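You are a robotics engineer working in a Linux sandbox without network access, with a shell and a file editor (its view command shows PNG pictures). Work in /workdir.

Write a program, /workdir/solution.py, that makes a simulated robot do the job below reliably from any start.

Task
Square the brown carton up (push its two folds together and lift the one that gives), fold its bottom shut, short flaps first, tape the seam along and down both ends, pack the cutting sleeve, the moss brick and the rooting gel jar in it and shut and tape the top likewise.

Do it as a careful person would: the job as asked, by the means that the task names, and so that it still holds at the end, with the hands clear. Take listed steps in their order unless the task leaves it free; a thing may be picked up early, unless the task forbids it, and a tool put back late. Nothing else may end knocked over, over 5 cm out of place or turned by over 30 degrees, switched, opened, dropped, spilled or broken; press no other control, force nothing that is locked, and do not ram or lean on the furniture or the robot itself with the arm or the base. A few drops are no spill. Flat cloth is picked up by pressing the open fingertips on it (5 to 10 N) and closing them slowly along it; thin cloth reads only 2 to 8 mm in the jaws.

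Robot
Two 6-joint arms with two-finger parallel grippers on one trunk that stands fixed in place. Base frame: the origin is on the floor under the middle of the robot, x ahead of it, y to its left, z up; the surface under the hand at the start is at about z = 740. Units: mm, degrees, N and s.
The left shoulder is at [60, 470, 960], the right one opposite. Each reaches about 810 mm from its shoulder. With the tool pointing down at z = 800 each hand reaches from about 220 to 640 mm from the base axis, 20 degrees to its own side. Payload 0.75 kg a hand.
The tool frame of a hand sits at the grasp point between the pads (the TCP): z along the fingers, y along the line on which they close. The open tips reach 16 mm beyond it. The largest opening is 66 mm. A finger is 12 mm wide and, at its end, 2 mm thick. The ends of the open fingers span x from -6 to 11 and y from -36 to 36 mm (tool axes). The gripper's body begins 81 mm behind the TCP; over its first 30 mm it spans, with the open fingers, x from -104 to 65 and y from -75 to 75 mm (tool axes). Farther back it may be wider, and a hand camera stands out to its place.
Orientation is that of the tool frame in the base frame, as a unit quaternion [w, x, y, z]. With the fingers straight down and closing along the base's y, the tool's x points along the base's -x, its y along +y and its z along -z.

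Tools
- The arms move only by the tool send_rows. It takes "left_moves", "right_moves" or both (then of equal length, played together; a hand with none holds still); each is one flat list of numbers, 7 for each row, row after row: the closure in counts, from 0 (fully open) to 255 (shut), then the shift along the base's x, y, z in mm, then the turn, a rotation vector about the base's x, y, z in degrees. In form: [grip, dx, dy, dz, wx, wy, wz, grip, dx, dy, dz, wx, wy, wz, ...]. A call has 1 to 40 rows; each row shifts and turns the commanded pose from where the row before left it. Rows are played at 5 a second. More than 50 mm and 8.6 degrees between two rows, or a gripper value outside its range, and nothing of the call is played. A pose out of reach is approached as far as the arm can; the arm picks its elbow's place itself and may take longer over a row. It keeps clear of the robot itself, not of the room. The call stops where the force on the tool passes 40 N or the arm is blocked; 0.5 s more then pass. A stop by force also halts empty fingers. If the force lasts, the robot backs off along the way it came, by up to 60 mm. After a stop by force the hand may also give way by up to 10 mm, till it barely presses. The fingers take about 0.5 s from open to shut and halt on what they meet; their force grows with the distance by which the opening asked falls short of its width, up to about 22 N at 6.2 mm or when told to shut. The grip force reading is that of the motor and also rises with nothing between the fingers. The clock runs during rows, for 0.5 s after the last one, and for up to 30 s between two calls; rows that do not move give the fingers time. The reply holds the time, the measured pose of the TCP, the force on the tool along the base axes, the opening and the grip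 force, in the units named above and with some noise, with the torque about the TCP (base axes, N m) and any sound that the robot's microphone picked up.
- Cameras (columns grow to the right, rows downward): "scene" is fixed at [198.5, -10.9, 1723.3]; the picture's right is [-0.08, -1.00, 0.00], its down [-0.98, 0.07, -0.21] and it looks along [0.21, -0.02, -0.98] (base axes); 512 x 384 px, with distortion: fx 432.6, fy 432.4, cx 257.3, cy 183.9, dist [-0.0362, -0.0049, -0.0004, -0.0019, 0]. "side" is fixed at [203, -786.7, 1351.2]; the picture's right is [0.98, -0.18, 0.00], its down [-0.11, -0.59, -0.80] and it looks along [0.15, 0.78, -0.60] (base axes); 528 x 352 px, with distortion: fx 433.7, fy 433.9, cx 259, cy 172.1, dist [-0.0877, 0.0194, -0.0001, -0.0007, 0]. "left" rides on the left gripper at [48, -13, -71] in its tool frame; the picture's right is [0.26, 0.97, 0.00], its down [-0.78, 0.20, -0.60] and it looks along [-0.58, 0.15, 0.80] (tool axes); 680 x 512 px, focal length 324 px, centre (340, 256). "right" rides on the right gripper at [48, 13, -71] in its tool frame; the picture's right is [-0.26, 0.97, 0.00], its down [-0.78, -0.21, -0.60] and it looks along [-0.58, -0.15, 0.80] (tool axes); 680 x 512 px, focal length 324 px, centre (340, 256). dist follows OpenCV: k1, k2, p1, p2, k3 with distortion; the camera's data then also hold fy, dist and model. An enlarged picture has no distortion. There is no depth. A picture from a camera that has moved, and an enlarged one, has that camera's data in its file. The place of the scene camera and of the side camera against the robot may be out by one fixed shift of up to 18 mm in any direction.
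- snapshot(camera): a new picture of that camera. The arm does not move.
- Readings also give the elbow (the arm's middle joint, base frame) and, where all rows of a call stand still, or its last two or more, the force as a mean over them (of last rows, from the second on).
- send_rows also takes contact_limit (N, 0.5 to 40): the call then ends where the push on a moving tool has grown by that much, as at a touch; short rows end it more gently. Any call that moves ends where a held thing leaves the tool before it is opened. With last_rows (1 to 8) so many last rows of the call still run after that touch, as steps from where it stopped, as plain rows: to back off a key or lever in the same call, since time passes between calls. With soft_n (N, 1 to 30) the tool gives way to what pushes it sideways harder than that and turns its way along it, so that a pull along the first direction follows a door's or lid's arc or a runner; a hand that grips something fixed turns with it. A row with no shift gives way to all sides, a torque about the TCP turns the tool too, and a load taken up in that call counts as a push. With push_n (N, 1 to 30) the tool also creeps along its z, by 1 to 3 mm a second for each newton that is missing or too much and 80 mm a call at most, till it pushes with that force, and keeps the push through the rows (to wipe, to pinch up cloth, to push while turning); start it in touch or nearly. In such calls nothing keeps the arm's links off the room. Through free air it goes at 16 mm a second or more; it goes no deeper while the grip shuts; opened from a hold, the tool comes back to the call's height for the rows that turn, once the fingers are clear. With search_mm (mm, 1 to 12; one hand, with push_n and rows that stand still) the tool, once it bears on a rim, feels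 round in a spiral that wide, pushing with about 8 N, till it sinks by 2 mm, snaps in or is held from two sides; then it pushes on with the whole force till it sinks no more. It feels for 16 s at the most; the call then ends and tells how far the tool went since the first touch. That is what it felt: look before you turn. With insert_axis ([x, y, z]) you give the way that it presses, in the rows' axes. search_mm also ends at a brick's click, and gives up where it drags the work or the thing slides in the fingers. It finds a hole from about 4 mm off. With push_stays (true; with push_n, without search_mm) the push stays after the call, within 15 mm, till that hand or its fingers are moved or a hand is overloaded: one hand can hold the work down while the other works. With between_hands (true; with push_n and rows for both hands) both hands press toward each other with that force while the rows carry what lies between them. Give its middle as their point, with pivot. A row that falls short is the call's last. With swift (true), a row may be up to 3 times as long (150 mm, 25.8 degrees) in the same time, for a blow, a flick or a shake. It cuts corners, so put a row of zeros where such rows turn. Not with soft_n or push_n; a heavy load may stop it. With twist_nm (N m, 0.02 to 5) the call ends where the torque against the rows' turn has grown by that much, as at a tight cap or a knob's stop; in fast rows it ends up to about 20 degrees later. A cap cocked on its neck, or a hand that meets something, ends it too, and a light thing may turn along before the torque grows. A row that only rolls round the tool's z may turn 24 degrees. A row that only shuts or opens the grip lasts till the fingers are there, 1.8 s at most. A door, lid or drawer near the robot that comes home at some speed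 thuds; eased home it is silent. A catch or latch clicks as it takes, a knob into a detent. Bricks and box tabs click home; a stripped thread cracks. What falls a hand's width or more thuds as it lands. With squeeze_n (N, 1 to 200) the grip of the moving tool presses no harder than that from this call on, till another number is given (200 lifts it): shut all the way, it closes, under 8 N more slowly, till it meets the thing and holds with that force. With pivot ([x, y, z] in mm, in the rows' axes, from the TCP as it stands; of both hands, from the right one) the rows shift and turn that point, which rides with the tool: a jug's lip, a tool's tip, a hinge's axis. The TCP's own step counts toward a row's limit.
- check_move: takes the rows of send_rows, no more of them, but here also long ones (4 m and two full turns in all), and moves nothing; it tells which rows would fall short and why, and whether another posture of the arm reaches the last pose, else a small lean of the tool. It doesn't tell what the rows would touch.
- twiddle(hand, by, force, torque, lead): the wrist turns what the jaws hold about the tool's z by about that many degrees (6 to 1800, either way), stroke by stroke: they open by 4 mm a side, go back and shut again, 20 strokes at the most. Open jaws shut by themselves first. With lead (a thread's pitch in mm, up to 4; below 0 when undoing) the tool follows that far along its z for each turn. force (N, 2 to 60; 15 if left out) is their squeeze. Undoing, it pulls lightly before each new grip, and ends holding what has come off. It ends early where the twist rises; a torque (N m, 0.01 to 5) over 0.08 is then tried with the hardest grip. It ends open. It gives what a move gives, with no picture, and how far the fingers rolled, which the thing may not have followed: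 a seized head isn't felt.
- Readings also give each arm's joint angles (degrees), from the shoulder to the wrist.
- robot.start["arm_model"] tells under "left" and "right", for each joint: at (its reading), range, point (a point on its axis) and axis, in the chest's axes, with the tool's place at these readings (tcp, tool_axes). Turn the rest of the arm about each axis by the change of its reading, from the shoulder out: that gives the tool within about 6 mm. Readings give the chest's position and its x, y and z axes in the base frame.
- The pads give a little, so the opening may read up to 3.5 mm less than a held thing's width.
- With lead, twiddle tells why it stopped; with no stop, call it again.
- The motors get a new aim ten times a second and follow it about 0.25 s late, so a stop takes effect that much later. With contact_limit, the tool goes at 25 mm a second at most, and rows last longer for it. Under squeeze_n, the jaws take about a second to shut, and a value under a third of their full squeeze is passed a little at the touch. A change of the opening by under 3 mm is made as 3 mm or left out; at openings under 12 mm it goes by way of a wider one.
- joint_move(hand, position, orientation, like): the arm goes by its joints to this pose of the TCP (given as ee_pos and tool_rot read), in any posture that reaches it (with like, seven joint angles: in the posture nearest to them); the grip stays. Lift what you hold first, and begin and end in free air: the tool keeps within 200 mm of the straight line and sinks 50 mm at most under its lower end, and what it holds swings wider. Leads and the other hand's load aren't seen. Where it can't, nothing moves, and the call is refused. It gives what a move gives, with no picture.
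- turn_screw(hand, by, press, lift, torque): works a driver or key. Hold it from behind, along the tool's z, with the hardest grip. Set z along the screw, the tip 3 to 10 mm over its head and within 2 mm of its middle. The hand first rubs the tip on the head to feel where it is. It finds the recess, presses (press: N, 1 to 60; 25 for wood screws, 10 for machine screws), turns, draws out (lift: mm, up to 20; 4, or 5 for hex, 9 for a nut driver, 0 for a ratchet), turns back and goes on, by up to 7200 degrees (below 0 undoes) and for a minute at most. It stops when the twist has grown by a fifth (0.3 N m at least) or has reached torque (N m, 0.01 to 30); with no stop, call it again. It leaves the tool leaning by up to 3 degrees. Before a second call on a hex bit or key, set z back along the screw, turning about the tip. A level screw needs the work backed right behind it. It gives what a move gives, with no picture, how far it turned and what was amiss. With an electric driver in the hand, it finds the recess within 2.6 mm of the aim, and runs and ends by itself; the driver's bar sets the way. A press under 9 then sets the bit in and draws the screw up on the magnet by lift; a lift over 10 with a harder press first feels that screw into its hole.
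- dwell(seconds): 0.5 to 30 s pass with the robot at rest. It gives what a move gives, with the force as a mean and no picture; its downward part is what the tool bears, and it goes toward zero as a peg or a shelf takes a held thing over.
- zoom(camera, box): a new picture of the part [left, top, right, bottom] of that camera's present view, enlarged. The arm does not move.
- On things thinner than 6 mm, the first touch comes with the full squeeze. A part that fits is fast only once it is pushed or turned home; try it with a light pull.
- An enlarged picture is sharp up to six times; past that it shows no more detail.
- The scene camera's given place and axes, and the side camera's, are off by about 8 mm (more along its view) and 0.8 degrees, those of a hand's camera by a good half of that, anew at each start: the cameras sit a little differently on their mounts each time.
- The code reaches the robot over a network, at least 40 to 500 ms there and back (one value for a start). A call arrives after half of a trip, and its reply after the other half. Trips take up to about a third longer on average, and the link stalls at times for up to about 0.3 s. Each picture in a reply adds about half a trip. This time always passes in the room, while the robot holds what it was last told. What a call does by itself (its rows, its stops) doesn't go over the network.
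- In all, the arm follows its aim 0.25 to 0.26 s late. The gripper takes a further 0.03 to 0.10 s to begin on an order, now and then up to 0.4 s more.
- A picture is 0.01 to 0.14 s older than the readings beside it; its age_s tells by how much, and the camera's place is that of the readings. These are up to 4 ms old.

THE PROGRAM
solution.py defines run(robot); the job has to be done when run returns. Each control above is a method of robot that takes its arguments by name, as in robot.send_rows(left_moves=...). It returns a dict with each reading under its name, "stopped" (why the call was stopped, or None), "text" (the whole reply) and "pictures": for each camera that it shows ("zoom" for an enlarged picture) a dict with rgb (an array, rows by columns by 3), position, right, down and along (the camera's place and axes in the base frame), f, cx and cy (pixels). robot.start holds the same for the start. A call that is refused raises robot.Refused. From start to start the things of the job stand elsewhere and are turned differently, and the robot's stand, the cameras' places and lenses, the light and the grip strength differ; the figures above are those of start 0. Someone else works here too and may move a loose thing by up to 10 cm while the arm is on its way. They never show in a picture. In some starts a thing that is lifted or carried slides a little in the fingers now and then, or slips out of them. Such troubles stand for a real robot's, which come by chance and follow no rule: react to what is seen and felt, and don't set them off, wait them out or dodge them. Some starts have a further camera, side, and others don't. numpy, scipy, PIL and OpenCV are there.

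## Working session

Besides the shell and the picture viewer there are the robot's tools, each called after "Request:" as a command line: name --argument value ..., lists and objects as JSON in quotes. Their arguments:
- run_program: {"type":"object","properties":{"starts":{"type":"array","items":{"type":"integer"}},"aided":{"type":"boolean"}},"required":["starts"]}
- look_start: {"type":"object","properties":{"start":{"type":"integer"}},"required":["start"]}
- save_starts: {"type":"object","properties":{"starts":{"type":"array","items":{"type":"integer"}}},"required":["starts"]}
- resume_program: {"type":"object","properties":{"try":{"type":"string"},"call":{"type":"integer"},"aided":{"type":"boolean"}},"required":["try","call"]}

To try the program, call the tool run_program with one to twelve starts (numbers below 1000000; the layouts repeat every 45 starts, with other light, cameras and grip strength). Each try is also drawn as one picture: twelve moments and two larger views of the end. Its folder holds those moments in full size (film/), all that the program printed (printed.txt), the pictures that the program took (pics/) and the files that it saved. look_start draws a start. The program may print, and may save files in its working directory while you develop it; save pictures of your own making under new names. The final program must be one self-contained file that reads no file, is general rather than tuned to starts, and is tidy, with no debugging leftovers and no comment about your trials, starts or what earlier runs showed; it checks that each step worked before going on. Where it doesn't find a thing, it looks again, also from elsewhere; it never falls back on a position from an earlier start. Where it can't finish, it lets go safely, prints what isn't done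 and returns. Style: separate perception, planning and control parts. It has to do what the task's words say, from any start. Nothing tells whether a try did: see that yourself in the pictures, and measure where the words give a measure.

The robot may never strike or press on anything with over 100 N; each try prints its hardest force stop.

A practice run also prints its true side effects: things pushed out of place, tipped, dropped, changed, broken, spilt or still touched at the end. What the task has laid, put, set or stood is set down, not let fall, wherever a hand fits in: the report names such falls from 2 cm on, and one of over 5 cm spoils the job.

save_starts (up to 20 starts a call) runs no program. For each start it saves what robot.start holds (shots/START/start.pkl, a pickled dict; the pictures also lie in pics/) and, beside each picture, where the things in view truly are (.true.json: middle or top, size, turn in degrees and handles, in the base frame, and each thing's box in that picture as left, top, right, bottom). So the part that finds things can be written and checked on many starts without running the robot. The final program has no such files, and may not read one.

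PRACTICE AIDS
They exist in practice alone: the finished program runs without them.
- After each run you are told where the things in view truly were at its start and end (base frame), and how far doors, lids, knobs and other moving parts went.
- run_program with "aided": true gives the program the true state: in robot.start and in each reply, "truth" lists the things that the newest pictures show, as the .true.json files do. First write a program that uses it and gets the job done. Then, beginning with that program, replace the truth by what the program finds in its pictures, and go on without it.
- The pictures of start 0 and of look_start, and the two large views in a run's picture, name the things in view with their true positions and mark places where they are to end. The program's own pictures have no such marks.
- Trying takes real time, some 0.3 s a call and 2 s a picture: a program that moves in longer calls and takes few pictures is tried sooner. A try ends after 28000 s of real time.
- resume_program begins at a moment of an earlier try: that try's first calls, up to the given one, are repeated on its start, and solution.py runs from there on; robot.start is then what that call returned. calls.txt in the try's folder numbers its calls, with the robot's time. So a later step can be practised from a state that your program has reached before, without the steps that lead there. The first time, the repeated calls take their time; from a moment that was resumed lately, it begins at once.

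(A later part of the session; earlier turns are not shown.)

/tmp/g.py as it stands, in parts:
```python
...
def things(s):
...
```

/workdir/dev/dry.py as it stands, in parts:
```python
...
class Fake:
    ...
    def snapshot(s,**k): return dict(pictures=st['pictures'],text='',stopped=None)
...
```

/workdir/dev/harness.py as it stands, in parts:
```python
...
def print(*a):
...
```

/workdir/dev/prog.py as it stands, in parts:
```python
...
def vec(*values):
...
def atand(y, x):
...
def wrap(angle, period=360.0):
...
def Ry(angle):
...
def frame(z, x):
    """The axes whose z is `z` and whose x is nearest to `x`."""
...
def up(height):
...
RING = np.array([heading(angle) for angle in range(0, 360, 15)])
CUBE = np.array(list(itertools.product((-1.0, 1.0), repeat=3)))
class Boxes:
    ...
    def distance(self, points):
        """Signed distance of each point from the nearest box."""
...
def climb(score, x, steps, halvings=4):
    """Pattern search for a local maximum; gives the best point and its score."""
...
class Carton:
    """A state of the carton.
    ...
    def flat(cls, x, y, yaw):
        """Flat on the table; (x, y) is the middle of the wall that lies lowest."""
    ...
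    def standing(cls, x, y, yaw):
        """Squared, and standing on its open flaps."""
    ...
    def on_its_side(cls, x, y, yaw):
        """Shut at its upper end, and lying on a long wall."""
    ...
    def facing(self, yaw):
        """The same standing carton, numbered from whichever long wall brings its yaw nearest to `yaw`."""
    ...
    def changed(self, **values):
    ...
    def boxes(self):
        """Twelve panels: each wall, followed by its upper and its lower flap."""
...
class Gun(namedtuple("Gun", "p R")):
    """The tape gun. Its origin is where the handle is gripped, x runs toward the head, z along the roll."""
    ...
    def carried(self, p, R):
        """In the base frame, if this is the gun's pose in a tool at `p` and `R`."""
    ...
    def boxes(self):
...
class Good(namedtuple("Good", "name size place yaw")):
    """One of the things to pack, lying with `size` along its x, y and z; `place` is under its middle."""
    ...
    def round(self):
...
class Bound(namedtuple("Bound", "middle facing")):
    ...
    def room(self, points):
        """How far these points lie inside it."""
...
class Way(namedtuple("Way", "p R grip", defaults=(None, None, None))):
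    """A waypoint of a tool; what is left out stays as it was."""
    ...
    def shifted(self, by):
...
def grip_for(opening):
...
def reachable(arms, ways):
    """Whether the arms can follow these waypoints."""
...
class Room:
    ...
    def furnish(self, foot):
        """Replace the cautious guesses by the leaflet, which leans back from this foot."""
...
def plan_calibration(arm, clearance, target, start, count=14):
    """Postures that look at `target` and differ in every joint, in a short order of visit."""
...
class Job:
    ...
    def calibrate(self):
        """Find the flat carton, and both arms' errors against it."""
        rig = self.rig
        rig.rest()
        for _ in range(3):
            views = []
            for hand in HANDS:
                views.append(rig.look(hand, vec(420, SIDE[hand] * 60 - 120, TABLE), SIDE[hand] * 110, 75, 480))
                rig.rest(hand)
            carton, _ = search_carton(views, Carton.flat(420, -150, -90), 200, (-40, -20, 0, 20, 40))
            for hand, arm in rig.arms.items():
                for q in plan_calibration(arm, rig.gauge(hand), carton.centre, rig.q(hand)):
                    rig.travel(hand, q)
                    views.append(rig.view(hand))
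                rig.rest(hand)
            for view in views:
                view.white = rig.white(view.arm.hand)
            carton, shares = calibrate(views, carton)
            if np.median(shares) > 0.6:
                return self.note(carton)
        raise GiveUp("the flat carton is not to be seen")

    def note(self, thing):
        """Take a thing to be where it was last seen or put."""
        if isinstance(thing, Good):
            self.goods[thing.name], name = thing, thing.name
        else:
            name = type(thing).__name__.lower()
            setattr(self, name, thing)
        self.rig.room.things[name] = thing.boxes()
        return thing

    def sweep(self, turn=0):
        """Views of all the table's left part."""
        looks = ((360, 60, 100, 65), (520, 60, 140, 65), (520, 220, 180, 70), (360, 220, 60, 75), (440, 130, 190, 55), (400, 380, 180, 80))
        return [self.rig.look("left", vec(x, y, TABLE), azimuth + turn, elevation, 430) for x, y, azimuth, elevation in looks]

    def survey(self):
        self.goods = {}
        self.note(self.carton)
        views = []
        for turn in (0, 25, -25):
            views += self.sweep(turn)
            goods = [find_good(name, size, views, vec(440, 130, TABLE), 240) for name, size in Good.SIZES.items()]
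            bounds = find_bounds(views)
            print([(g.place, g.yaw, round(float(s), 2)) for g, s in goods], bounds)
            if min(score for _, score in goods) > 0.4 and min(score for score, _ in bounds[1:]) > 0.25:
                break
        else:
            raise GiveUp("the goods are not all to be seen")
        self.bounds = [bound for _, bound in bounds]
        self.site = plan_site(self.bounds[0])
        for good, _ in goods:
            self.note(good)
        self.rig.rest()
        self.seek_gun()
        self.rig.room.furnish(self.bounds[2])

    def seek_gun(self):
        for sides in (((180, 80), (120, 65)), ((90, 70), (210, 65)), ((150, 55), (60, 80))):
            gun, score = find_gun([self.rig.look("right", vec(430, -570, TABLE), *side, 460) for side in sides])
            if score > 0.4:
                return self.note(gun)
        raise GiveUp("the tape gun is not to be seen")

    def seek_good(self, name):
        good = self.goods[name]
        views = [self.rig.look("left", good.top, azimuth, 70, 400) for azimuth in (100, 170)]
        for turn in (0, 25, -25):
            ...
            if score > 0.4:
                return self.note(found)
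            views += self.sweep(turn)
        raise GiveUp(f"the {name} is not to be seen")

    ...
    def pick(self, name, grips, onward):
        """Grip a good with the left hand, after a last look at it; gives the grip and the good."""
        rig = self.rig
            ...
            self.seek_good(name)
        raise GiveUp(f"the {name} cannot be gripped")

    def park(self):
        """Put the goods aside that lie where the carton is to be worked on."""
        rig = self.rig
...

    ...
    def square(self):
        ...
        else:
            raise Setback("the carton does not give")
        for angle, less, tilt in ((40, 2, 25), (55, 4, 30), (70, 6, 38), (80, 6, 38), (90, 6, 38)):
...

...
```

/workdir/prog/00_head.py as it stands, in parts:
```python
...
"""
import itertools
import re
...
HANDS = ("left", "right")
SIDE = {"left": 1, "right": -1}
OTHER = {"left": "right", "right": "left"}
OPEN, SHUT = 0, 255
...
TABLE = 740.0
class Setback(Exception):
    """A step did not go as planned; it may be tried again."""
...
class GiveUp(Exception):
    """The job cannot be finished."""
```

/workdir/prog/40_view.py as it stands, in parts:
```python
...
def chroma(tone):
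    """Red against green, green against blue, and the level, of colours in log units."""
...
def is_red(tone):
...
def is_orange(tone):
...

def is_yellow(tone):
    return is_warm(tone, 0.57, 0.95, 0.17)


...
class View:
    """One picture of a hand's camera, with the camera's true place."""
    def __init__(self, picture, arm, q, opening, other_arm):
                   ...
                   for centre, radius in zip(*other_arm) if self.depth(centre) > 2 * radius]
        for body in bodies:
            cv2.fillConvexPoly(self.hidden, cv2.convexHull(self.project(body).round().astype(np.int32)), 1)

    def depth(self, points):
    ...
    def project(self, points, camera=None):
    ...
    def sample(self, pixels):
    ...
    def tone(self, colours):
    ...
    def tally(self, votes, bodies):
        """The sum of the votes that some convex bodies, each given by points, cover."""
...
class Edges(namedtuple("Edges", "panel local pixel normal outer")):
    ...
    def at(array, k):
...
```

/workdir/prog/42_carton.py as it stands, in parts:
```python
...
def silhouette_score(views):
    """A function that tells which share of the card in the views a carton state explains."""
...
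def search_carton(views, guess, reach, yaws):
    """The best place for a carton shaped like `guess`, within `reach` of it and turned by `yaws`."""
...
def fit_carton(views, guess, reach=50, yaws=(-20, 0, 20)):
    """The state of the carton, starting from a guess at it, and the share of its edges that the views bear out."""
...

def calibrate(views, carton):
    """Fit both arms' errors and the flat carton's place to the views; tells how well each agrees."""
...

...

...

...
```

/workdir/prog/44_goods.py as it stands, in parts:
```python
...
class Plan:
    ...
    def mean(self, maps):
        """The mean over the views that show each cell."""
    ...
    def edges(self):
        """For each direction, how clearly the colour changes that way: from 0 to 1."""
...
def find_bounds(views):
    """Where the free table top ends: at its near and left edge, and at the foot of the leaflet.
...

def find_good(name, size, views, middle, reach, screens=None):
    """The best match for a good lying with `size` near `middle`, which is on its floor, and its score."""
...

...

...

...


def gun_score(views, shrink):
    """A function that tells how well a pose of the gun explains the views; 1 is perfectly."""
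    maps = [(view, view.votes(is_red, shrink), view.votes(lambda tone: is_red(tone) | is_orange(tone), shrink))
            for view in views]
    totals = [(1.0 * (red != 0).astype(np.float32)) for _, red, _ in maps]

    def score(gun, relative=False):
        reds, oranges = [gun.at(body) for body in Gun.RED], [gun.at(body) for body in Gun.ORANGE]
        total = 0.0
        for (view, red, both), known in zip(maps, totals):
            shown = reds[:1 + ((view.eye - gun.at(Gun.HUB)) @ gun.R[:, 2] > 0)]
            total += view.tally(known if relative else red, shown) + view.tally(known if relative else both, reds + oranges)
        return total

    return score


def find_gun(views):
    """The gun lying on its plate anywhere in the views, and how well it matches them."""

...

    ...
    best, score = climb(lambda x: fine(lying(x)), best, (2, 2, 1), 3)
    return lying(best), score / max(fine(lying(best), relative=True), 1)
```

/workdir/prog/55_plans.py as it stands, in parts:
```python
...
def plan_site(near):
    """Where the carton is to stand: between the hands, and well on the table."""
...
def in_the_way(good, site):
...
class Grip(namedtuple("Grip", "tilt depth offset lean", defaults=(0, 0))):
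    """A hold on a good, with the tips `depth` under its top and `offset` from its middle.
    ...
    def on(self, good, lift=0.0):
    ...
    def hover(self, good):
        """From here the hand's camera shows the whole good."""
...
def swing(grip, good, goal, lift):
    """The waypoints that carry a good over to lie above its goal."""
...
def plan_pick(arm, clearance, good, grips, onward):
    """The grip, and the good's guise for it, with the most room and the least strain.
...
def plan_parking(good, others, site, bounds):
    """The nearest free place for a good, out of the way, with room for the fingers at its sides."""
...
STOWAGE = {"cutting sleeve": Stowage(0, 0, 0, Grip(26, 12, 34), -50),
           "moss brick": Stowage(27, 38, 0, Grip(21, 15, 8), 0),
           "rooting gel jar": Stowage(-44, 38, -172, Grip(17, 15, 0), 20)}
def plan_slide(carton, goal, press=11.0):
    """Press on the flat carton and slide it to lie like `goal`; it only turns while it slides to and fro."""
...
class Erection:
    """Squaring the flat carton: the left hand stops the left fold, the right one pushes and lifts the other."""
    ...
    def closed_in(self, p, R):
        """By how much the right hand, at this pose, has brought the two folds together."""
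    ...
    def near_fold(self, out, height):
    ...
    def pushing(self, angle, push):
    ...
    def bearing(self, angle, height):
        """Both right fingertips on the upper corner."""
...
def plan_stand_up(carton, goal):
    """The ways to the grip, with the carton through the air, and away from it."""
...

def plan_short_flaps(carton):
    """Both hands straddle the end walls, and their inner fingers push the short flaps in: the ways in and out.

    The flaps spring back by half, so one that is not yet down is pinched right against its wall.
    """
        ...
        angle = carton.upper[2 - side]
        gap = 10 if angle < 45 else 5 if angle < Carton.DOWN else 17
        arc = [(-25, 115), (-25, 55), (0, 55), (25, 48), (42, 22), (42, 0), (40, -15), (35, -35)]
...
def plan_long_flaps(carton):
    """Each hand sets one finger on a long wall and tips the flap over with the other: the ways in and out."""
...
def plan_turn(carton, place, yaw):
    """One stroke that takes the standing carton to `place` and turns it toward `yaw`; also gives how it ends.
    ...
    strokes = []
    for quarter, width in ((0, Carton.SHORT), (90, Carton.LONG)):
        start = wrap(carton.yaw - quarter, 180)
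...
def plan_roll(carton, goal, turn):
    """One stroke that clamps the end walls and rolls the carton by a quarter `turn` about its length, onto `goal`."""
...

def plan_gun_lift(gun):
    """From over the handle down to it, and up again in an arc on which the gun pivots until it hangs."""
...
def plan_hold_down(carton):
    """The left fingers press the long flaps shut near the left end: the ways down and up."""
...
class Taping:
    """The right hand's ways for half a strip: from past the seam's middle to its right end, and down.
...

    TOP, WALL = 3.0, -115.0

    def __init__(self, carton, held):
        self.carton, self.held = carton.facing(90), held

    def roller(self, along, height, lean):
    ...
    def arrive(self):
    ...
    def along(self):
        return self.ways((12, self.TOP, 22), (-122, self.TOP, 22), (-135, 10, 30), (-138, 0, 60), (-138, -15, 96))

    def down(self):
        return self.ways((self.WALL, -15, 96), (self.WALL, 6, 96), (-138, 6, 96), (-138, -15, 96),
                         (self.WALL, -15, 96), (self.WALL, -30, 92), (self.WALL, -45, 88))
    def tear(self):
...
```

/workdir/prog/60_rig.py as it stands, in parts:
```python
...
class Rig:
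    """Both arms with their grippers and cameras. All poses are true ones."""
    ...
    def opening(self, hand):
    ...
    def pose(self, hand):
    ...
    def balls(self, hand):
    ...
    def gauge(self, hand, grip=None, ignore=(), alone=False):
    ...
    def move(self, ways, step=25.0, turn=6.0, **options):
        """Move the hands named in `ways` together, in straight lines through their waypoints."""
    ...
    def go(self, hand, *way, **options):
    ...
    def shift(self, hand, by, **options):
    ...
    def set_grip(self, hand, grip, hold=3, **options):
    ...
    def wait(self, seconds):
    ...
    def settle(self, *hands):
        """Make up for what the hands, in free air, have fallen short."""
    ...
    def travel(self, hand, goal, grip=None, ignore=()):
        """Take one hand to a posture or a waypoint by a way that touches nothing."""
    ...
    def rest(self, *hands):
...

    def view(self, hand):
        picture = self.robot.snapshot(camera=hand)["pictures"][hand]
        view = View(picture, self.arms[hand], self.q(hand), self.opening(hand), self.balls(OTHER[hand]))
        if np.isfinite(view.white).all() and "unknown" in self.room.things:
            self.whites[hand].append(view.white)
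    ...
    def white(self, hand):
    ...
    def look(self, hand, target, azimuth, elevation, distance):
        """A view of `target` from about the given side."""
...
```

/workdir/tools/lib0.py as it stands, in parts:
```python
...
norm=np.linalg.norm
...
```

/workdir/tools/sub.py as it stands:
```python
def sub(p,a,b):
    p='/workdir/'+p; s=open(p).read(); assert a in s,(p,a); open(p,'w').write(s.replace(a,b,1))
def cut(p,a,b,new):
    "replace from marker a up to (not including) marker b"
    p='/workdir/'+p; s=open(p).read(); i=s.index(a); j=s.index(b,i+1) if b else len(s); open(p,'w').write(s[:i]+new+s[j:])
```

View /workdir/view/a.png

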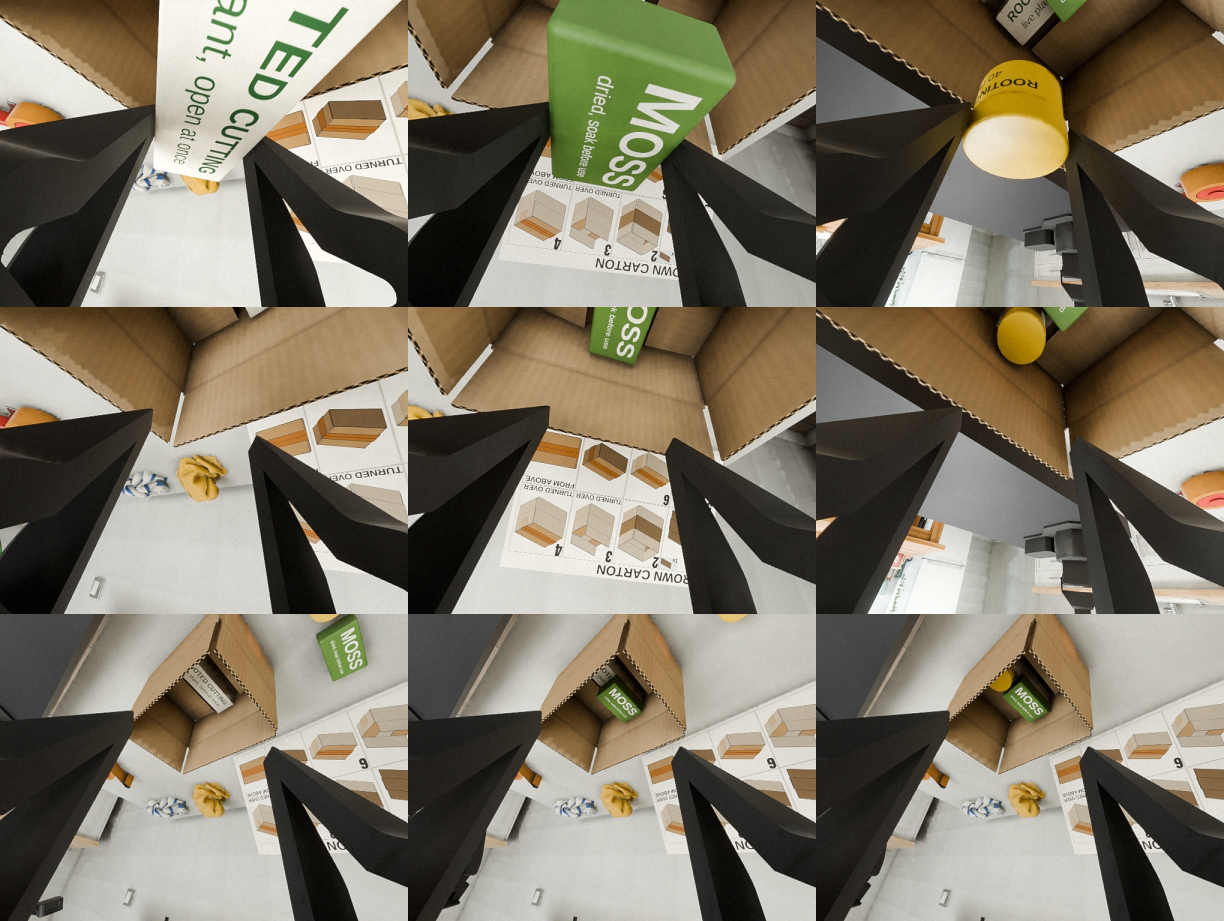

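```bash
cd /workdir && df -h . | tail -1; du -sh runs shots; PYTHONPATH=tools python - <<'E'
from sub import *
# ---- perception
sub('prog/40_view.py','''        for body in bodies:
            cv2.fillConvexPoly(self.hidden, cv2.convexHull(self.project(body).round().astype(np.int32)), 1)
''','''        self.hide(bodies)

    def hide(self, bodies):
        """Leave out what some convex bodies, each given by points, cover."""
        for body in bodies:
            cv2.fillConvexPoly(self.hidden, cv2.convexHull(self.project(body).round().astype(np.int32)), 1)
''')
sub('prog/42_carton.py','def calibrate(','''def locate_carton(views, guesses):
    """The best fit for any of the guesses, the first of which is the likeliest, and its share of the edges."""
    fits = [fit_carton(views, guesses[0])]
    if fits[0][1] < 0.6:
        fits += [fit_carton(views, guess, 150, range(-60, 61, 20) if guess.lying else range(-80, 91, 20)) for guess in guesses]
    return max(fits, key=lambda fit: fit[1])


def has_moved(views, carton):
    """Whether close views fit the carton clearly better somewhere else."""
    score, (x, y, _) = silhouette_score(views), carton.place
    elsewhere = [carton.changed(x=x + dx, y=y + dy) for reach in (20, 45, 70, 95) for dx, dy, _ in RING[::2] * reach]
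    return max(map(score, elsewhere)) > score(carton) + 0.03


def bare_length(view, carton, side):
    """How many mm of the seam's half at the end `side`, and of the way down that end, have no tape."""
    top, end = Carton.RIM + Carton.CARD / 2, Carton.LONG / 2 + Carton.CARD
    line = [(side * x, top) for x in np.arange(1, end - 6, 3)] + [(side * end, top - z) for z in np.arange(6, 54, 3)]
    pixels = view.project(np.array([[carton.at(x, y, z) for y in (-46, -38, -15, -8, 8, 15, 38, 46)] for x, z in line]))
    u, v, _ = chroma(view.tone(view.sample(pixels)))
    redness = u + 0.3 * v
    excess = np.minimum(redness[:, 2:4].mean(1), redness[:, 4:6].mean(1)) - redness[:, [0, 1, 6, 7]].mean(1)
    return 3 * np.count_nonzero(excess < 0.07)


def calibrate(''')
cut('prog/44_goods.py','def gun_score','def find_gun','''def gun_score(views, shrink):
    """A function that tells how well a pose of the gun explains the views, and the most that it could."""
    maps = [(view, view.votes(is_red, shrink), view.votes(is_gun, shrink)) for view in views]

    def score(gun, most=False):
        reds, oranges = [gun.at(body) for body in Gun.RED], [gun.at(body) for body in Gun.ORANGE]
        total = 0.0
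        for view, red, both in maps:
            shown = reds[:1 + ((view.eye - gun.at(Gun.HUB)) @ gun.R[:, 2] > 0)]
            red, both = (np.abs(np.sign(red)),) * 2 if most else (red, both)
            total += view.tally(red, shown) + view.tally(both, reds + oranges)
        return total

    return score


''')
sub('prog/44_goods.py','relative=True','most=True')
open('/workdir/prog/44_goods.py','a').write('''def find_held_gun(view, tool, guess):
    """The gun's pose in the tool, where it can slide and pivot between the pads, and how well the view matches."""
    votes = view.votes(is_gun, 2)

    def held(x):
        """`x` is the roller's shift along the tool's x and z, and the grip's along its x."""
        R = Ry(atand(x[0] - x[2], Gun.ROLLER[0])) @ guess.R
        return Gun(guess.at(Gun.ROLLER) + vec(x[0], 0, x[1]) - R @ Gun.ROLLER, R)

    def score(x, votes=votes):
        gun = held(x).carried(*tool)
        return view.tally(votes, [gun.at(body) for body in (Gun.HANDLE, *Gun.ORANGE)]) - 0.5 * x[2] ** 2

    start = max((vec(x, z, 0) for x in range(-80, 81, 10) for z in range(-30, 41, 10)), key=score)
    best, value = climb(score, start, (4, 4, 4), 4)
    return held(best), value / max(score(best, np.abs(np.sign(votes))), 200)


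''')
sub('prog/40_view.py','def is_yellow','''def is_gun(tone):
    return is_red(tone) | is_orange(tone)


def is_yellow''')
sub('prog/44_goods.py','''def find_good(name, size, views, middle, reach, screens=None):''','''def find_good(name, size, views, middle, reach, screens=None):''')
# ---- plans
sub('prog/55_plans.py','''

def plan_short_flaps(carton):''','''def plan_short_flaps(carton, wanted):''')
sub('prog/55_plans.py','5 if angle < Carton.DOWN else 17','5 if angle < wanted else 17')
sub('prog/55_plans.py','so one that is not yet down is','so one that rests short of the angle `wanted` is')
sub('prog/55_plans.py','''    for quarter, width in ((0, Carton.SHORT), (90, Carton.LONG)):''','''    for quarter, width in ((0, Carton.SHORT), (90, Carton.LONG))[carton.lying:]:''')
sub('prog/55_plans.py','''    def __init__(self, carton, held):
        self.carton, self.held = carton.facing(90), held
''','''    def __init__(self, carton, held, firmer=0.0):
        self.carton, self.held = carton.facing(90), held
        self.top, self.wall = 3 - firmer, -115 + firmer
''')
sub('prog/55_plans.py','''    TOP, WALL = 3.0, -115.0

''','')
s=open('/workdir/prog/55_plans.py').read().replace('self.TOP','self.top').replace('self.WALL','self.wall'); open('/workdir/prog/55_plans.py','w').write(s+'\n\n')
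sub('prog/55_plans.py','def plan_gun_lift(gun):','''HANGING = Gun(vec(2.5, -1.5, 15), Ry(10.3) @ frame([-1, 0, 0], [0, 0, 1]))


def plan_gun_lift(gun):''')
sub('prog/60_rig.py','''    def view(self, hand):
        picture = self.robot.snapshot(camera=hand)["pictures"][hand]
        view = View(picture, self.arms[hand], self.q(hand), self.opening(hand), self.balls(OTHER[hand]))
''','''    def back_off(self, hand):
        """Open a hand and draw it out of whatever it is in."""
        p, R, _ = self.goal(hand)
        self.set_grip(hand, min(self.drives[hand].grip, grip_for(self.opening(hand) + 12)), squeeze_n=200)
        for way in (-R[:, 2] * 90, up(40) - R[:, 2] * 40, up(60), -R[:, 2] * 30):
            if reachable(self.arms, {hand: [Way(p, R), Way(p + way)]}):
                return self.shift(hand, way, step=10)

    def view(self, hand, alone=False):
        picture = self.robot.snapshot(camera=hand)["pictures"][hand]
        view = View(picture, self.arms[hand], self.q(hand), self.opening(hand), () if alone else self.balls(OTHER[hand]))
''')
E
cat > prog/70_job.py <<'E'
# ======================================================================================
# The job
# ======================================================================================

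class Scene:
    """What is known about the things on the table, and the looks that keep it up to date."""

    def __init__(self, rig):
        self.rig = rig
        self.carton = self.gun = self.bounds = self.site = None
        self.goods = {}

    def note(self, thing):
        """Take a thing to be where it was last seen or put."""
        if isinstance(thing, Good):
            self.goods[thing.name], name = thing, thing.name
        else:
            name = type(thing).__name__.lower()
            setattr(self, name, thing)
        self.rig.room.things[name] = thing.boxes()
        return thing

    def calibrate(self):
        """Find the flat carton, and both arms' errors against it."""
        rig, views = self.rig, []
        rig.rest()
        for hand in HANDS:
            views.append(rig.look(hand, vec(420, SIDE[hand] * 60 - 120, TABLE), SIDE[hand] * 110, 75, 480))
            rig.rest(hand)
        carton, _ = search_carton(views, Carton.flat(420, -150, -90), 200, (-40, -20, 0, 20, 40))
        for hand, arm in rig.arms.items():
            for q in plan_calibration(arm, rig.gauge(hand), carton.centre, rig.q(hand)):
                rig.travel(hand, q)
                views.append(rig.view(hand))
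            rig.rest(hand)
        for view in views:
            view.white = rig.white(view.arm.hand)
        carton, shares = calibrate(views, carton)
        _, share = fit_carton(self.carton_views(carton), carton, 100)
        if min(share + 0.1, *(np.median(shares[[view.arm is arm for view in views]]) for arm in rig.arms.values())) < 0.6:
            raise Setback("the pictures of the flat carton do not agree")
        self.note(carton)

    def sweep(self, turn=0):
        """Views of all the table's left part."""
        looks = ((360, 60, 100, 65), (520, 60, 140, 65), (520, 220, 180, 70), (360, 220, 60, 75), (440, 130, 190, 55), (400, 380, 180, 80))
        return [self.rig.look("left", vec(x, y, TABLE), azimuth + turn, elevation, 430) for x, y, azimuth, elevation in looks]

    def survey(self):
        """Find the goods, the borders of the free table top, and the gun."""
        self.rig.rest("right")
        views = []
        for turn in (0, 25, -25):
            views += self.sweep(turn)
            goods = [find_good(name, size, views, vec(440, 130, TABLE), 240) for name, size in Good.SIZES.items()]
            bounds = find_bounds(views)
            if min(score for _, score in goods) > 0.4 and min(score for score, _ in bounds[1:]) > 0.25:
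                break
        else:
            raise Setback("the goods are not all to be seen")
        self.bounds = [bound for _, bound in bounds]
        for good, _ in goods:
            self.note(good)
        self.rig.rest()
        self.seek_gun()
        self.rig.room.furnish(self.bounds[2])
        self.site = plan_site(self.bounds[0])

    def seek_gun(self):
        for x, y, *sides in ((430, -570, (180, 80), (120, 65)), (430, -400, (200, 70), (-90, 65)), (450, -700, (150, 65), (90, 70))):
            gun, score = find_gun([self.rig.look("right", vec(x, y, TABLE), *side, 460) for side in sides])
            if score > 0.4:
                return self.note(gun)
        raise Setback("the tape gun is not to be seen")

    def seek_good(self, name):
        good = self.goods[name]
        views = [self.rig.look("left", good.top, azimuth, 70, 400) for azimuth in (100, 170)]
        for turn in (0, 25, -25):
            found, score = find_good(name, Good.SIZES[name], views, good.place * (1, 1, 0) + up(TABLE), 200, self.carton.boxes())
            if score > 0.4:
                return self.note(found)
            views += self.sweep(turn)
        raise Setback(f"the {name} is not to be seen")

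    def carton_views(self, carton, azimuth=125, elevation=55, distance=420):
        return [self.rig.look(hand, carton.centre, SIDE[hand] * azimuth, elevation, distance) for hand in HANDS]

    def observe(self, *guesses):
        """Look at the carton from both sides; the guesses are how it may have changed, the likeliest first."""
        guesses = [*guesses, self.carton]
        carton = self.note(guesses[0])
        for viewpoint in ((125, 55, 420), (110, 62, 480), (140, 50, 400)):
            carton, share = locate_carton(self.carton_views(carton, *viewpoint), guesses)
            if share > 0.48:
                return self.note(carton)
        raise GiveUp("the carton is not to be seen as it should be")

    def bare_half(self, hand):
        """Whether tape is missing on the seam's half at this hand's side."""
        carton, side = self.carton.facing(90), SIDE[hand]
        target = carton.at(side * 85, 0, 35)
        return all(bare_length(self.rig.look(hand, target, side * azimuth, elevation, 300), carton, side) > 3
                   for azimuth, elevation in ((105, 40), (125, 32)))

    def shows_packed(self, goal):
        """Whether a good lies in the carton about where it was put."""
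        views = [self.rig.look("left", goal.top, azimuth, 78, 330) for azimuth in (100, 200)]
        return find_good(goal.name, goal.size, views, goal.place, 30, self.carton.boxes())[1] > 0.2

    def held_gun(self, guess):
        """The gun's pose in the right hand, as the left one sees it from holding the flaps down."""
        view = self.rig.view("left", alone=True)
        view.hide([self.carton.at(*corner) for corner in CUBE * (116, 80, 0) + up(Carton.RIM + 4)][None:])
        held, score = find_held_gun(view, self.rig.pose("right"), guess)
        if score < 0.5:
            raise Setback("the tape gun is not to be seen in the hand")
        return held


class Job:
    """The steps of the job. Each is repeated until it is seen to have worked."""

    def __init__(self, robot):
        self.rig = Rig(robot)
        self.scene = Scene(self.rig)
        self.hopes, self.confirmed = [], False
        self.borne = self.gun_home = None

    @property
    def carton(self):
        return self.scene.carton

    def attempt(self, what, act, done, tries=4):
        for _ in range(tries):
            if done():
                return
            try:
                act()
            except Setback as setback:
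                print(f"Trying to {what}: {setback}.")
                self.recover()
        if not done():
            raise GiveUp(f"could not {what}")

    def let_go(self):
        """Put down what the hands bear, and draw them clear."""
        rig = self.rig
        for hand in HANDS:
            if hand in rig.laden and rig.opening(hand) < 15:
                rig.laden.remove(hand)
        if "left" in rig.laden:
            self.set_down(*self.borne)
        rig.back_off("left")
        if "right" in rig.laden:
            self.return_gun()
        rig.back_off("right")

    def recover(self):
        """Get clear of whatever went wrong, and look at the carton anew."""
        for _ in range(3):
            try:
                self.let_go()
                if self.carton:
                    before = self.carton
                    self.confirmed = norm(self.observe().place - before.place) < 8
                return
            except Setback as setback:
                print(f"Getting clear: {setback}.")
        raise GiveUp("the hands do not come clear")

    def observe(self):
        hopes, self.hopes = self.hopes, []
        return self.scene.observe(*hopes)

    def approach(self, ways, *hopes):
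        """Go to a plan's first waypoints, and make sure that the carton is still there; `hopes` is what may become of it."""
        self.rig.approach(ways)
        if not self.confirmed and has_moved([self.rig.view(hand) for hand in ways], self.carton):
            raise Setback("the carton is not where it was")
        self.hopes, self.confirmed = hopes, False

    def perform(self, ways, *hopes, **options):
        self.approach(ways, *hopes)
        self.rig.move({hand: way[1:] for hand, way in ways.items()}, **options)

    # ---- finding things

    def get_ready(self):
        self.attempt("find the carton", self.scene.calibrate, lambda: self.carton)
        self.attempt("find the goods and the tape gun", self.scene.survey, lambda: self.scene.site is not None, 2)

    # ---- the goods

    def pick(self, name, grips, onward):
        """Grip a good with the left hand, after a last look at it; gives the grip and the good."""
        rig, scene = self.rig, self.scene
        for _ in range(4):
            good = scene.goods[name]
            clearance = rig.gauge("left", grip_for(good.size[1] + 18), ignore=[name], alone=True)
            grip, good = plan_pick(rig.arms["left"], clearance, good, grips, onward)
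            rig.approach({"left": [grip.hover(good)]})
            seen, score = find_good(name, good.size, [rig.view("left")], good.place, 20)
            turn = 0 if good.round else wrap(seen.yaw - good.yaw, 180)
            if score > 0.3 and norm(seen.place - good.place) < 12 and abs(turn) < 10:
                good = scene.note(seen._replace(yaw=good.yaw + turn))
                for lift in (grip.depth + 12, 0):
                    rig.go("left", grip.on(good, lift), step=15)
                    rig.settle("left")
                rig.set_grip("left", SHUT, hold=6, squeeze_n=8)
                if abs(rig.opening("left") - good.size[1] + 1) < 5:
                    del rig.room.things[name]
                    rig.laden.add("left")
                    self.borne = grip, good
                    return self.borne
                rig.back_off("left")
            scene.seek_good(name)
        raise Setback(f"the {name} cannot be gripped")

    def release(self, good, room):
        self.rig.laden.discard("left")
        self.rig.set_grip("left", grip_for(good.size[1] + room), squeeze_n=200)

    def set_down(self, grip, spot):
        """Take the good in the left hand over a spot on the table, no lower than it is, and leave it there."""
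        rig = self.rig
        here = rig.goal("left")
        height = max(45, here.p[2] - grip.on(spot).p[2])
        if height > 60 or self.carton.boxes().distance(here.p) < 60:
            height = 200
        rig.go("left", Way(here.p * (1, 1, 0) + up(grip.on(spot, height).p[2])), grip.on(spot, height)._replace(grip=SHUT),
               grip.on(spot, 10)._replace(grip=SHUT))
        rig.settle("left")
        rig.shift("left", -up(11), step=5)
        self.release(spot, 18)
        self.scene.note(spot)
        rig.go("left", grip.on(spot, 40), grip.hover(spot))

    def put_aside(self, name):
        scene = self.scene
        grips = [Grip(tilt, 20, offset, lean) for offset, lean in ((0, 0), (-20, 0), (-20, 10), (-30, 18)) for tilt in (15, 25, 35)]
        others = [good for good in scene.goods.values() if good.name != name]
        spot = plan_parking(scene.goods[name], others, scene.site, scene.bounds)
        grip, good = self.pick(name, grips, lambda grip, good: swing(grip, good, spot, 45) + [grip.on(spot)])
        self.rig.go("left", *swing(grip, good, spot, 45))
        self.set_down(grip, spot)
        seen, score = find_good(name, spot.size, [self.rig.view("left")], spot.place, 20)
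        if score > 0.3:
            scene.note(seen)
        else:
            scene.seek_good(name)

    def make_room(self):
        """Put the goods aside that lie where the carton is to be worked on."""
        scene = self.scene
        for name in Good.SIZES:
            self.attempt(f"put the {name} aside", lambda: self.put_aside(name), lambda: not in_the_way(scene.goods[name], scene.site))

    def stow(self, name):
        rig, stowage = self.rig, STOWAGE[name]
        self.bring(90, self.scene.site + vec(0, 45, 0))
        rig.rest("right")
        carton = self.carton.facing(90)
        _, good = self.pick(name, [stowage.grip], lambda _, good: sum(stowage.ways(good, carton), []))
        over, down = stowage.ways(good, carton)
        rig.go("left", *over, step=20)
        rig.settle("left")
        rig.go("left", *down, step=8, turn=4)
        self.release(good, 7)
        rig.go("left", *(way._replace(grip=None) for way in [*down[-2:0:-1], over[-1]]), step=15)
        self.observe()
        if not self.scene.shows_packed(stowage.goal(good, self.carton.facing(90))):
            raise Setback(f"the {name} is not to be seen in the carton")
        del self.scene.goods[name]

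    def pack(self):
        for name in STOWAGE:
            self.attempt(f"pack the {name}", lambda: self.stow(name), lambda: name not in self.scene.goods)

    # ---- squaring the carton up

    def slide_flat(self, goal):
        self.rig.rest("left")
        self.perform(plan_slide(self.carton, goal), goal, step=12)
        self.observe()

    def open_up(self):
        goal = Carton.flat(400, self.scene.site[1] - 97, -94)
        self.attempt("slide the flat carton within reach", lambda: self.slide_flat(goal),
                     lambda: norm(self.carton.place - goal.place) < 25 and abs(self.carton.yaw - goal.yaw) < 8)
        rig, plan = self.rig, Erection(self.carton)
        self.approach(plan.ways(), self.carton.changed(shear=82), self.carton.changed(shear=40))
        rig.move({"left": [plan.left(10, 15)], "right": [plan.near_fold(8, 20)]})
        rig.settle(*HANDS)
        rig.move({"left": [plan.left(7, -10), plan.left(3, -10)], "right": [plan.near_fold(8, 6), plan.near_fold(-12, 6)]}, step=5)
        rig.go("right", plan.near_fold(-14, 36), step=8)
        for angle, push in ((15, 22), (22, 24), (30, 24), (30, 29), (30, 34), (30, 39)):
            rig.go("right", plan.pushing(angle, push), step=5, hold=2)
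            if angle == 30 and plan.closed_in(*rig.pose("right")) > 9:
                break
        else:
            raise Setback("the carton does not give")
        for angle, less, tilt in ((40, 2, 25), (55, 4, 30), (70, 6, 38), (80, 6, 38), (90, 6, 38)):
            rig.move({"left": [plan.left(3, -8, tilt)], "right": [plan.pushing(angle, push - less)]}, step=8)
        rig.go("left", plan.left(8, 20, 38), plan.left(70, 110, 38))
        rig.rest("left")
        rig.go("right", *(plan.bearing(angle, -12) for angle in (92, 100, 110, 120, 130, 136)), step=8, turn=3, hold=50)
        rig.go("right", *(plan.bearing(angle, 0) for angle in (125, 110, 95, 80)), plan.bearing(78, 70), step=10)
        self.observe()

    def stand_up(self):
        rig = self.rig
        for y in range(-30, -140, -10):
            goal = Carton.standing(self.scene.site[0], y, -90)
            reach, carry, leave = plan_stand_up(self.carton, goal)
            if reachable(rig.arms, {"right": reach + carry + leave}):
                break
        else:
            return self.turn(-90, vec(400, -110, TABLE))
        rig.rest("left")
        self.perform({"right": reach}, goal, step=15)
        rig.settle("right")
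        rig.set_grip("right", SHUT, squeeze_n=200)
        rig.go("right", *carry[:-1], step=20)
        rig.settle("right")
        rig.go("right", carry[-1], step=6)
        rig.set_grip("right", OPEN)
        rig.go("right", *leave)
        self.observe()

    def square(self):
        self.attempt("push the carton open", self.open_up, lambda: self.carton.shear > 60)
        self.attempt("stand the carton up", self.stand_up, lambda: not self.carton.lying, 5)

    # ---- moving the carton

    def turn(self, yaw, place):
        self.perform(*plan_turn(self.carton, place, yaw), step=8, turn=3)
        self.observe()

    def bring(self, yaw, place=None, about=False):
        """Stroke by stroke, bring the standing carton to `place` and line it up with `yaw`, if told with its other end first."""
        place = self.scene.site if place is None else place
        self.scene.note(self.carton.facing(yaw - 180 * about))
        self.attempt("turn the carton", lambda: self.turn(yaw, place),
                     lambda: abs(self.carton.yaw - yaw) < 6 and norm((self.carton.place - place)[:2]) < 18, 10)

    def roll(self):
        """A quarter turn on the way from standing with the shut end up to standing on it."""
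        x, y, _ = self.scene.site
        near, far, upright = Carton.on_its_side(x, y, -90), Carton.on_its_side(x, y, 90), Carton.upright(x, y, 90)
        if not self.carton.lying:
            self.bring(90)
            self.perform(plan_roll(self.carton, near, -90), near, upright, far, step=8, turn=4)
        else:
            turn = 90 * np.sign(wrap(self.carton.yaw))
            ways = plan_roll(self.carton, upright, turn)
            if not reachable(self.rig.arms, ways):
                return self.turn(self.carton.yaw + wrap(turn - self.carton.yaw), self.scene.site + (self.carton.place - self.carton.centre))
            self.perform(ways, upright, step=8, turn=4)
        self.observe()

    def turn_over(self):
        self.attempt("turn the carton over", self.roll, lambda: not self.carton.lying and self.carton.lower.min() > 45, 7)

    # ---- the flaps

    def fold_short_flaps(self, wanted):
        self.bring(90)
        again = self.carton.upper[1::2].min() > 45
        inward, outward = plan_short_flaps(self.carton, wanted)
        self.perform(inward, self.carton.changed(shear=90, upper=(0, 90, 0, 90)), step=8, squeeze_n=200)
        self.rig.wait(8 if again else 3)
        self.rig.move(outward, step=12)
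        self.observe()

    def fold_flaps(self, wanted):
        if self.carton.upper[::2].max() < 30:
            self.attempt("fold the short flaps", lambda: self.fold_short_flaps(wanted), lambda: self.carton.upper[1::2].min() > wanted)
        self.bring(0)
        inward, outward = plan_long_flaps(self.carton)
        self.perform(inward, self.carton.changed(upper=np.maximum(self.carton.upper, 52)), step=5, turn=3)
        self.rig.wait(25)
        self.rig.move(outward, step=10)
        self.observe()

    def shut(self):
        """Fold the short flaps down and crease the long ones; these are held shut for the taping."""
        wanted = itertools.count(Carton.DOWN, 3)
        self.attempt("fold the long flaps", lambda: self.fold_flaps(next(wanted)), lambda: self.carton.upper[::2].min() > Carton.CREASED)

    # ---- the tape

    def fetch_gun(self):
        rig, scene = self.rig, self.scene
        for _ in range(3):
            way = plan_gun_lift(scene.gun)
            rig.approach({"right": [way[0]._replace(grip=OPEN), *way[1:]]})
            seen, score = find_gun([rig.view("right")])
            if score > 0.4 and norm(seen.at(Gun.HANDLE) - scene.gun.at(Gun.HANDLE), axis=1).max() < 15:
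                break
            scene.seek_gun()
        else:
            raise Setback("the tape gun does not stay where it is seen")
        if self.gun_home is None or norm(seen.p - self.gun_home.p) > 30:
            self.gun_home = seen
        way = plan_gun_lift(scene.note(seen))
        for point in way[1:3]:
            rig.go("right", point, step=15)
            rig.settle("right")
        rig.set_grip("right", SHUT, hold=6, squeeze_n=8)
        if abs(rig.opening("right") - 22) > 4:
            raise Setback("the tape gun's handle is not between the fingers")
        rig.laden.add("right")
        rig.go("right", *way[3:-1], step=15)
        rig.set_grip("right", SHUT, squeeze_n=200)
        rig.go("right", way[-1], step=15)

    def return_gun(self):
        rig, way = self.rig, plan_gun_lift(self.gun_home)
        if self.carton.boxes().distance(HANGING.carried(*rig.pose("right")).at(Gun.ROLLER)) < 150:
            clear = Taping(self.carton, HANGING).roller(-250, 60, 22)
            rig.shift("right", vec(0, -25, 25), step=10)
            rig.go("right", clear, turn=4)
        rig.go("right", way[-1].shifted(up(30)), step=20, turn=4)
        rig.go("right", *way[:1:-1], step=12)
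        rig.laden.remove("right")
        rig.set_grip("right", OPEN)
        self.scene.note(self.gun_home)
        rig.go("right", way[1], way[0])

    def tape_half(self, firmer):
        """While the left hand holds the flaps shut, lay tape from the seam's middle to its right end and down."""
        rig, held = self.rig, HANGING
        press, release = plan_hold_down(self.carton)
        rig.rest("left")
        self.fetch_gun()
        self.perform({"left": press}, self.carton.changed(upper=np.maximum(self.carton.upper, 90)), step=6)
        for stage in range(3):
            rig.go("right", Taping(self.carton, held).arrive()[stage], step=20, turn=4)
            rig.settle("right")
            held = self.scene.held_gun(held)
        plan = Taping(self.carton, held, firmer)
        rig.go("right", *plan.along(), *plan.down(), *plan.tear(), step=4, turn=2)
        rig.go("left", *release, step=12)
        self.return_gun()
        self.observe()

    def tape_right_half(self):
        firmer = itertools.count(0, 2)

        def act():
            self.bring(90)
            self.tape_half(next(firmer))

        self.attempt("tape the seam", act, lambda: self.carton.upper[::2].min() > 80 and not self.scene.bare_half("right"))

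    def tape(self):
        self.bring(90)
        self.tape_right_half()
        self.bring(270, about=True)
        self.tape_right_half()

    STEPS = (("get_ready", "find the things"), ("make_room", "make room for the carton"), ("square", "square the carton up"),
             ("shut", "fold the bottom shut"), ("tape", "tape the bottom"), ("turn_over", "turn the carton over"),
             ("pack", "pack the goods"), ("shut", "fold the top shut"), ("tape", "tape the top"))


def run(robot):
    job, left = Job(robot), list(Job.STEPS)
    try:
        while left:
            getattr(job, left[0][0])()
            del left[0]
        job.rig.rest()
    except (GiveUp, Setback, robot.Refused) as reason:
        print(f"Stopping: {reason}. Not done: {', '.join(what for _, what in left) or 'nothing'}.")
        for last in (job.let_go, job.rig.rest):
            with contextlib.suppress(Setback, robot.Refused):
                last()
E
sed -i 's/^import itertools/import contextlib\nimport itertools/' prog/00_head.py
sed -i 's/view.hide(\[self.carton.at(\*corner) for corner in CUBE \* (116, 80, 0) + up(Carton.RIM + 4)\]\[None:\])/view.hide([np.array([self.carton.facing(90).at(x, y, Carton.RIM + 4) for x in (-116, 100) for y in (-80, 80)])])/' prog/70_job.py; cat dev/build.sh; grep -n "view.hide" prog/70_job.py
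```

```text
/dev/vda        252G  3.1G   79G   4% /
1.3G	runs
220M	shots
#!/bin/bash
# build.sh : final program -> dev/prog.py
cd /workdir; cat prog/*.py > dev/prog.py
114:        view.hide([np.array([self.carton.facing(90).at(x, y, Carton.RIM + 4) for x in (-116, 100) for y in (-80, 80)])])
```

```bash
cd /workdir && ls && wc -l prog/*.py dev/harness.py && cat go.sh && cat dev/build.sh
```

```text
dev
exp
go.sh
mk.sh
old
pics
prog
runs
shots
solution.py
src
start0
tools
view
    40 prog/00_head.py
   159 prog/10_geometry.py
   114 prog/20_arm.py
   131 prog/30_things.py
   244 prog/40_view.py
   124 prog/42_carton.py
   169 prog/44_goods.py
   202 prog/50_motion.py
   325 prog/55_plans.py
   187 prog/60_rig.py
   480 prog/70_job.py
   105 dev/harness.py
  2280 total
#!/bin/bash
# go.sh [-s state.pkl] [-u until] [exp.py] : dev build of solution.py
cd /workdir; dev/build.sh; cat dev/prog.py dev/harness.py > solution.py
while [ -n "$1" ]; do case $1 in
 -s) python - "$2" >> solution.py <<'P'
import sys,base64,pickle
b=open(sys.argv[1],'rb').read(); print("RESUME=pickle.loads(base64.b64decode(%r))"%base64.b64encode(b)); sys.stderr.write('resume at call %d\n'%pickle.loads(b)['n'])
P
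 shift;;
 -u) echo "UNTIL=$2" >> solution.py; shift;;
 *) cat $1 >> solution.py;;
esac; shift; done
python -m pyflakes dev/prog.py 2>/dev/null | grep -v "'keep'\|'judge'\|'peek'\|'lags'\|'hovering'\|'true_held'\|'SPY'"; python -c "import ast;ast.parse(open('solution.py').read())"
#!/bin/bash
# build.sh : final program -> dev/prog.py
cd /workdir; cat prog/*.py > dev/prog.py
```

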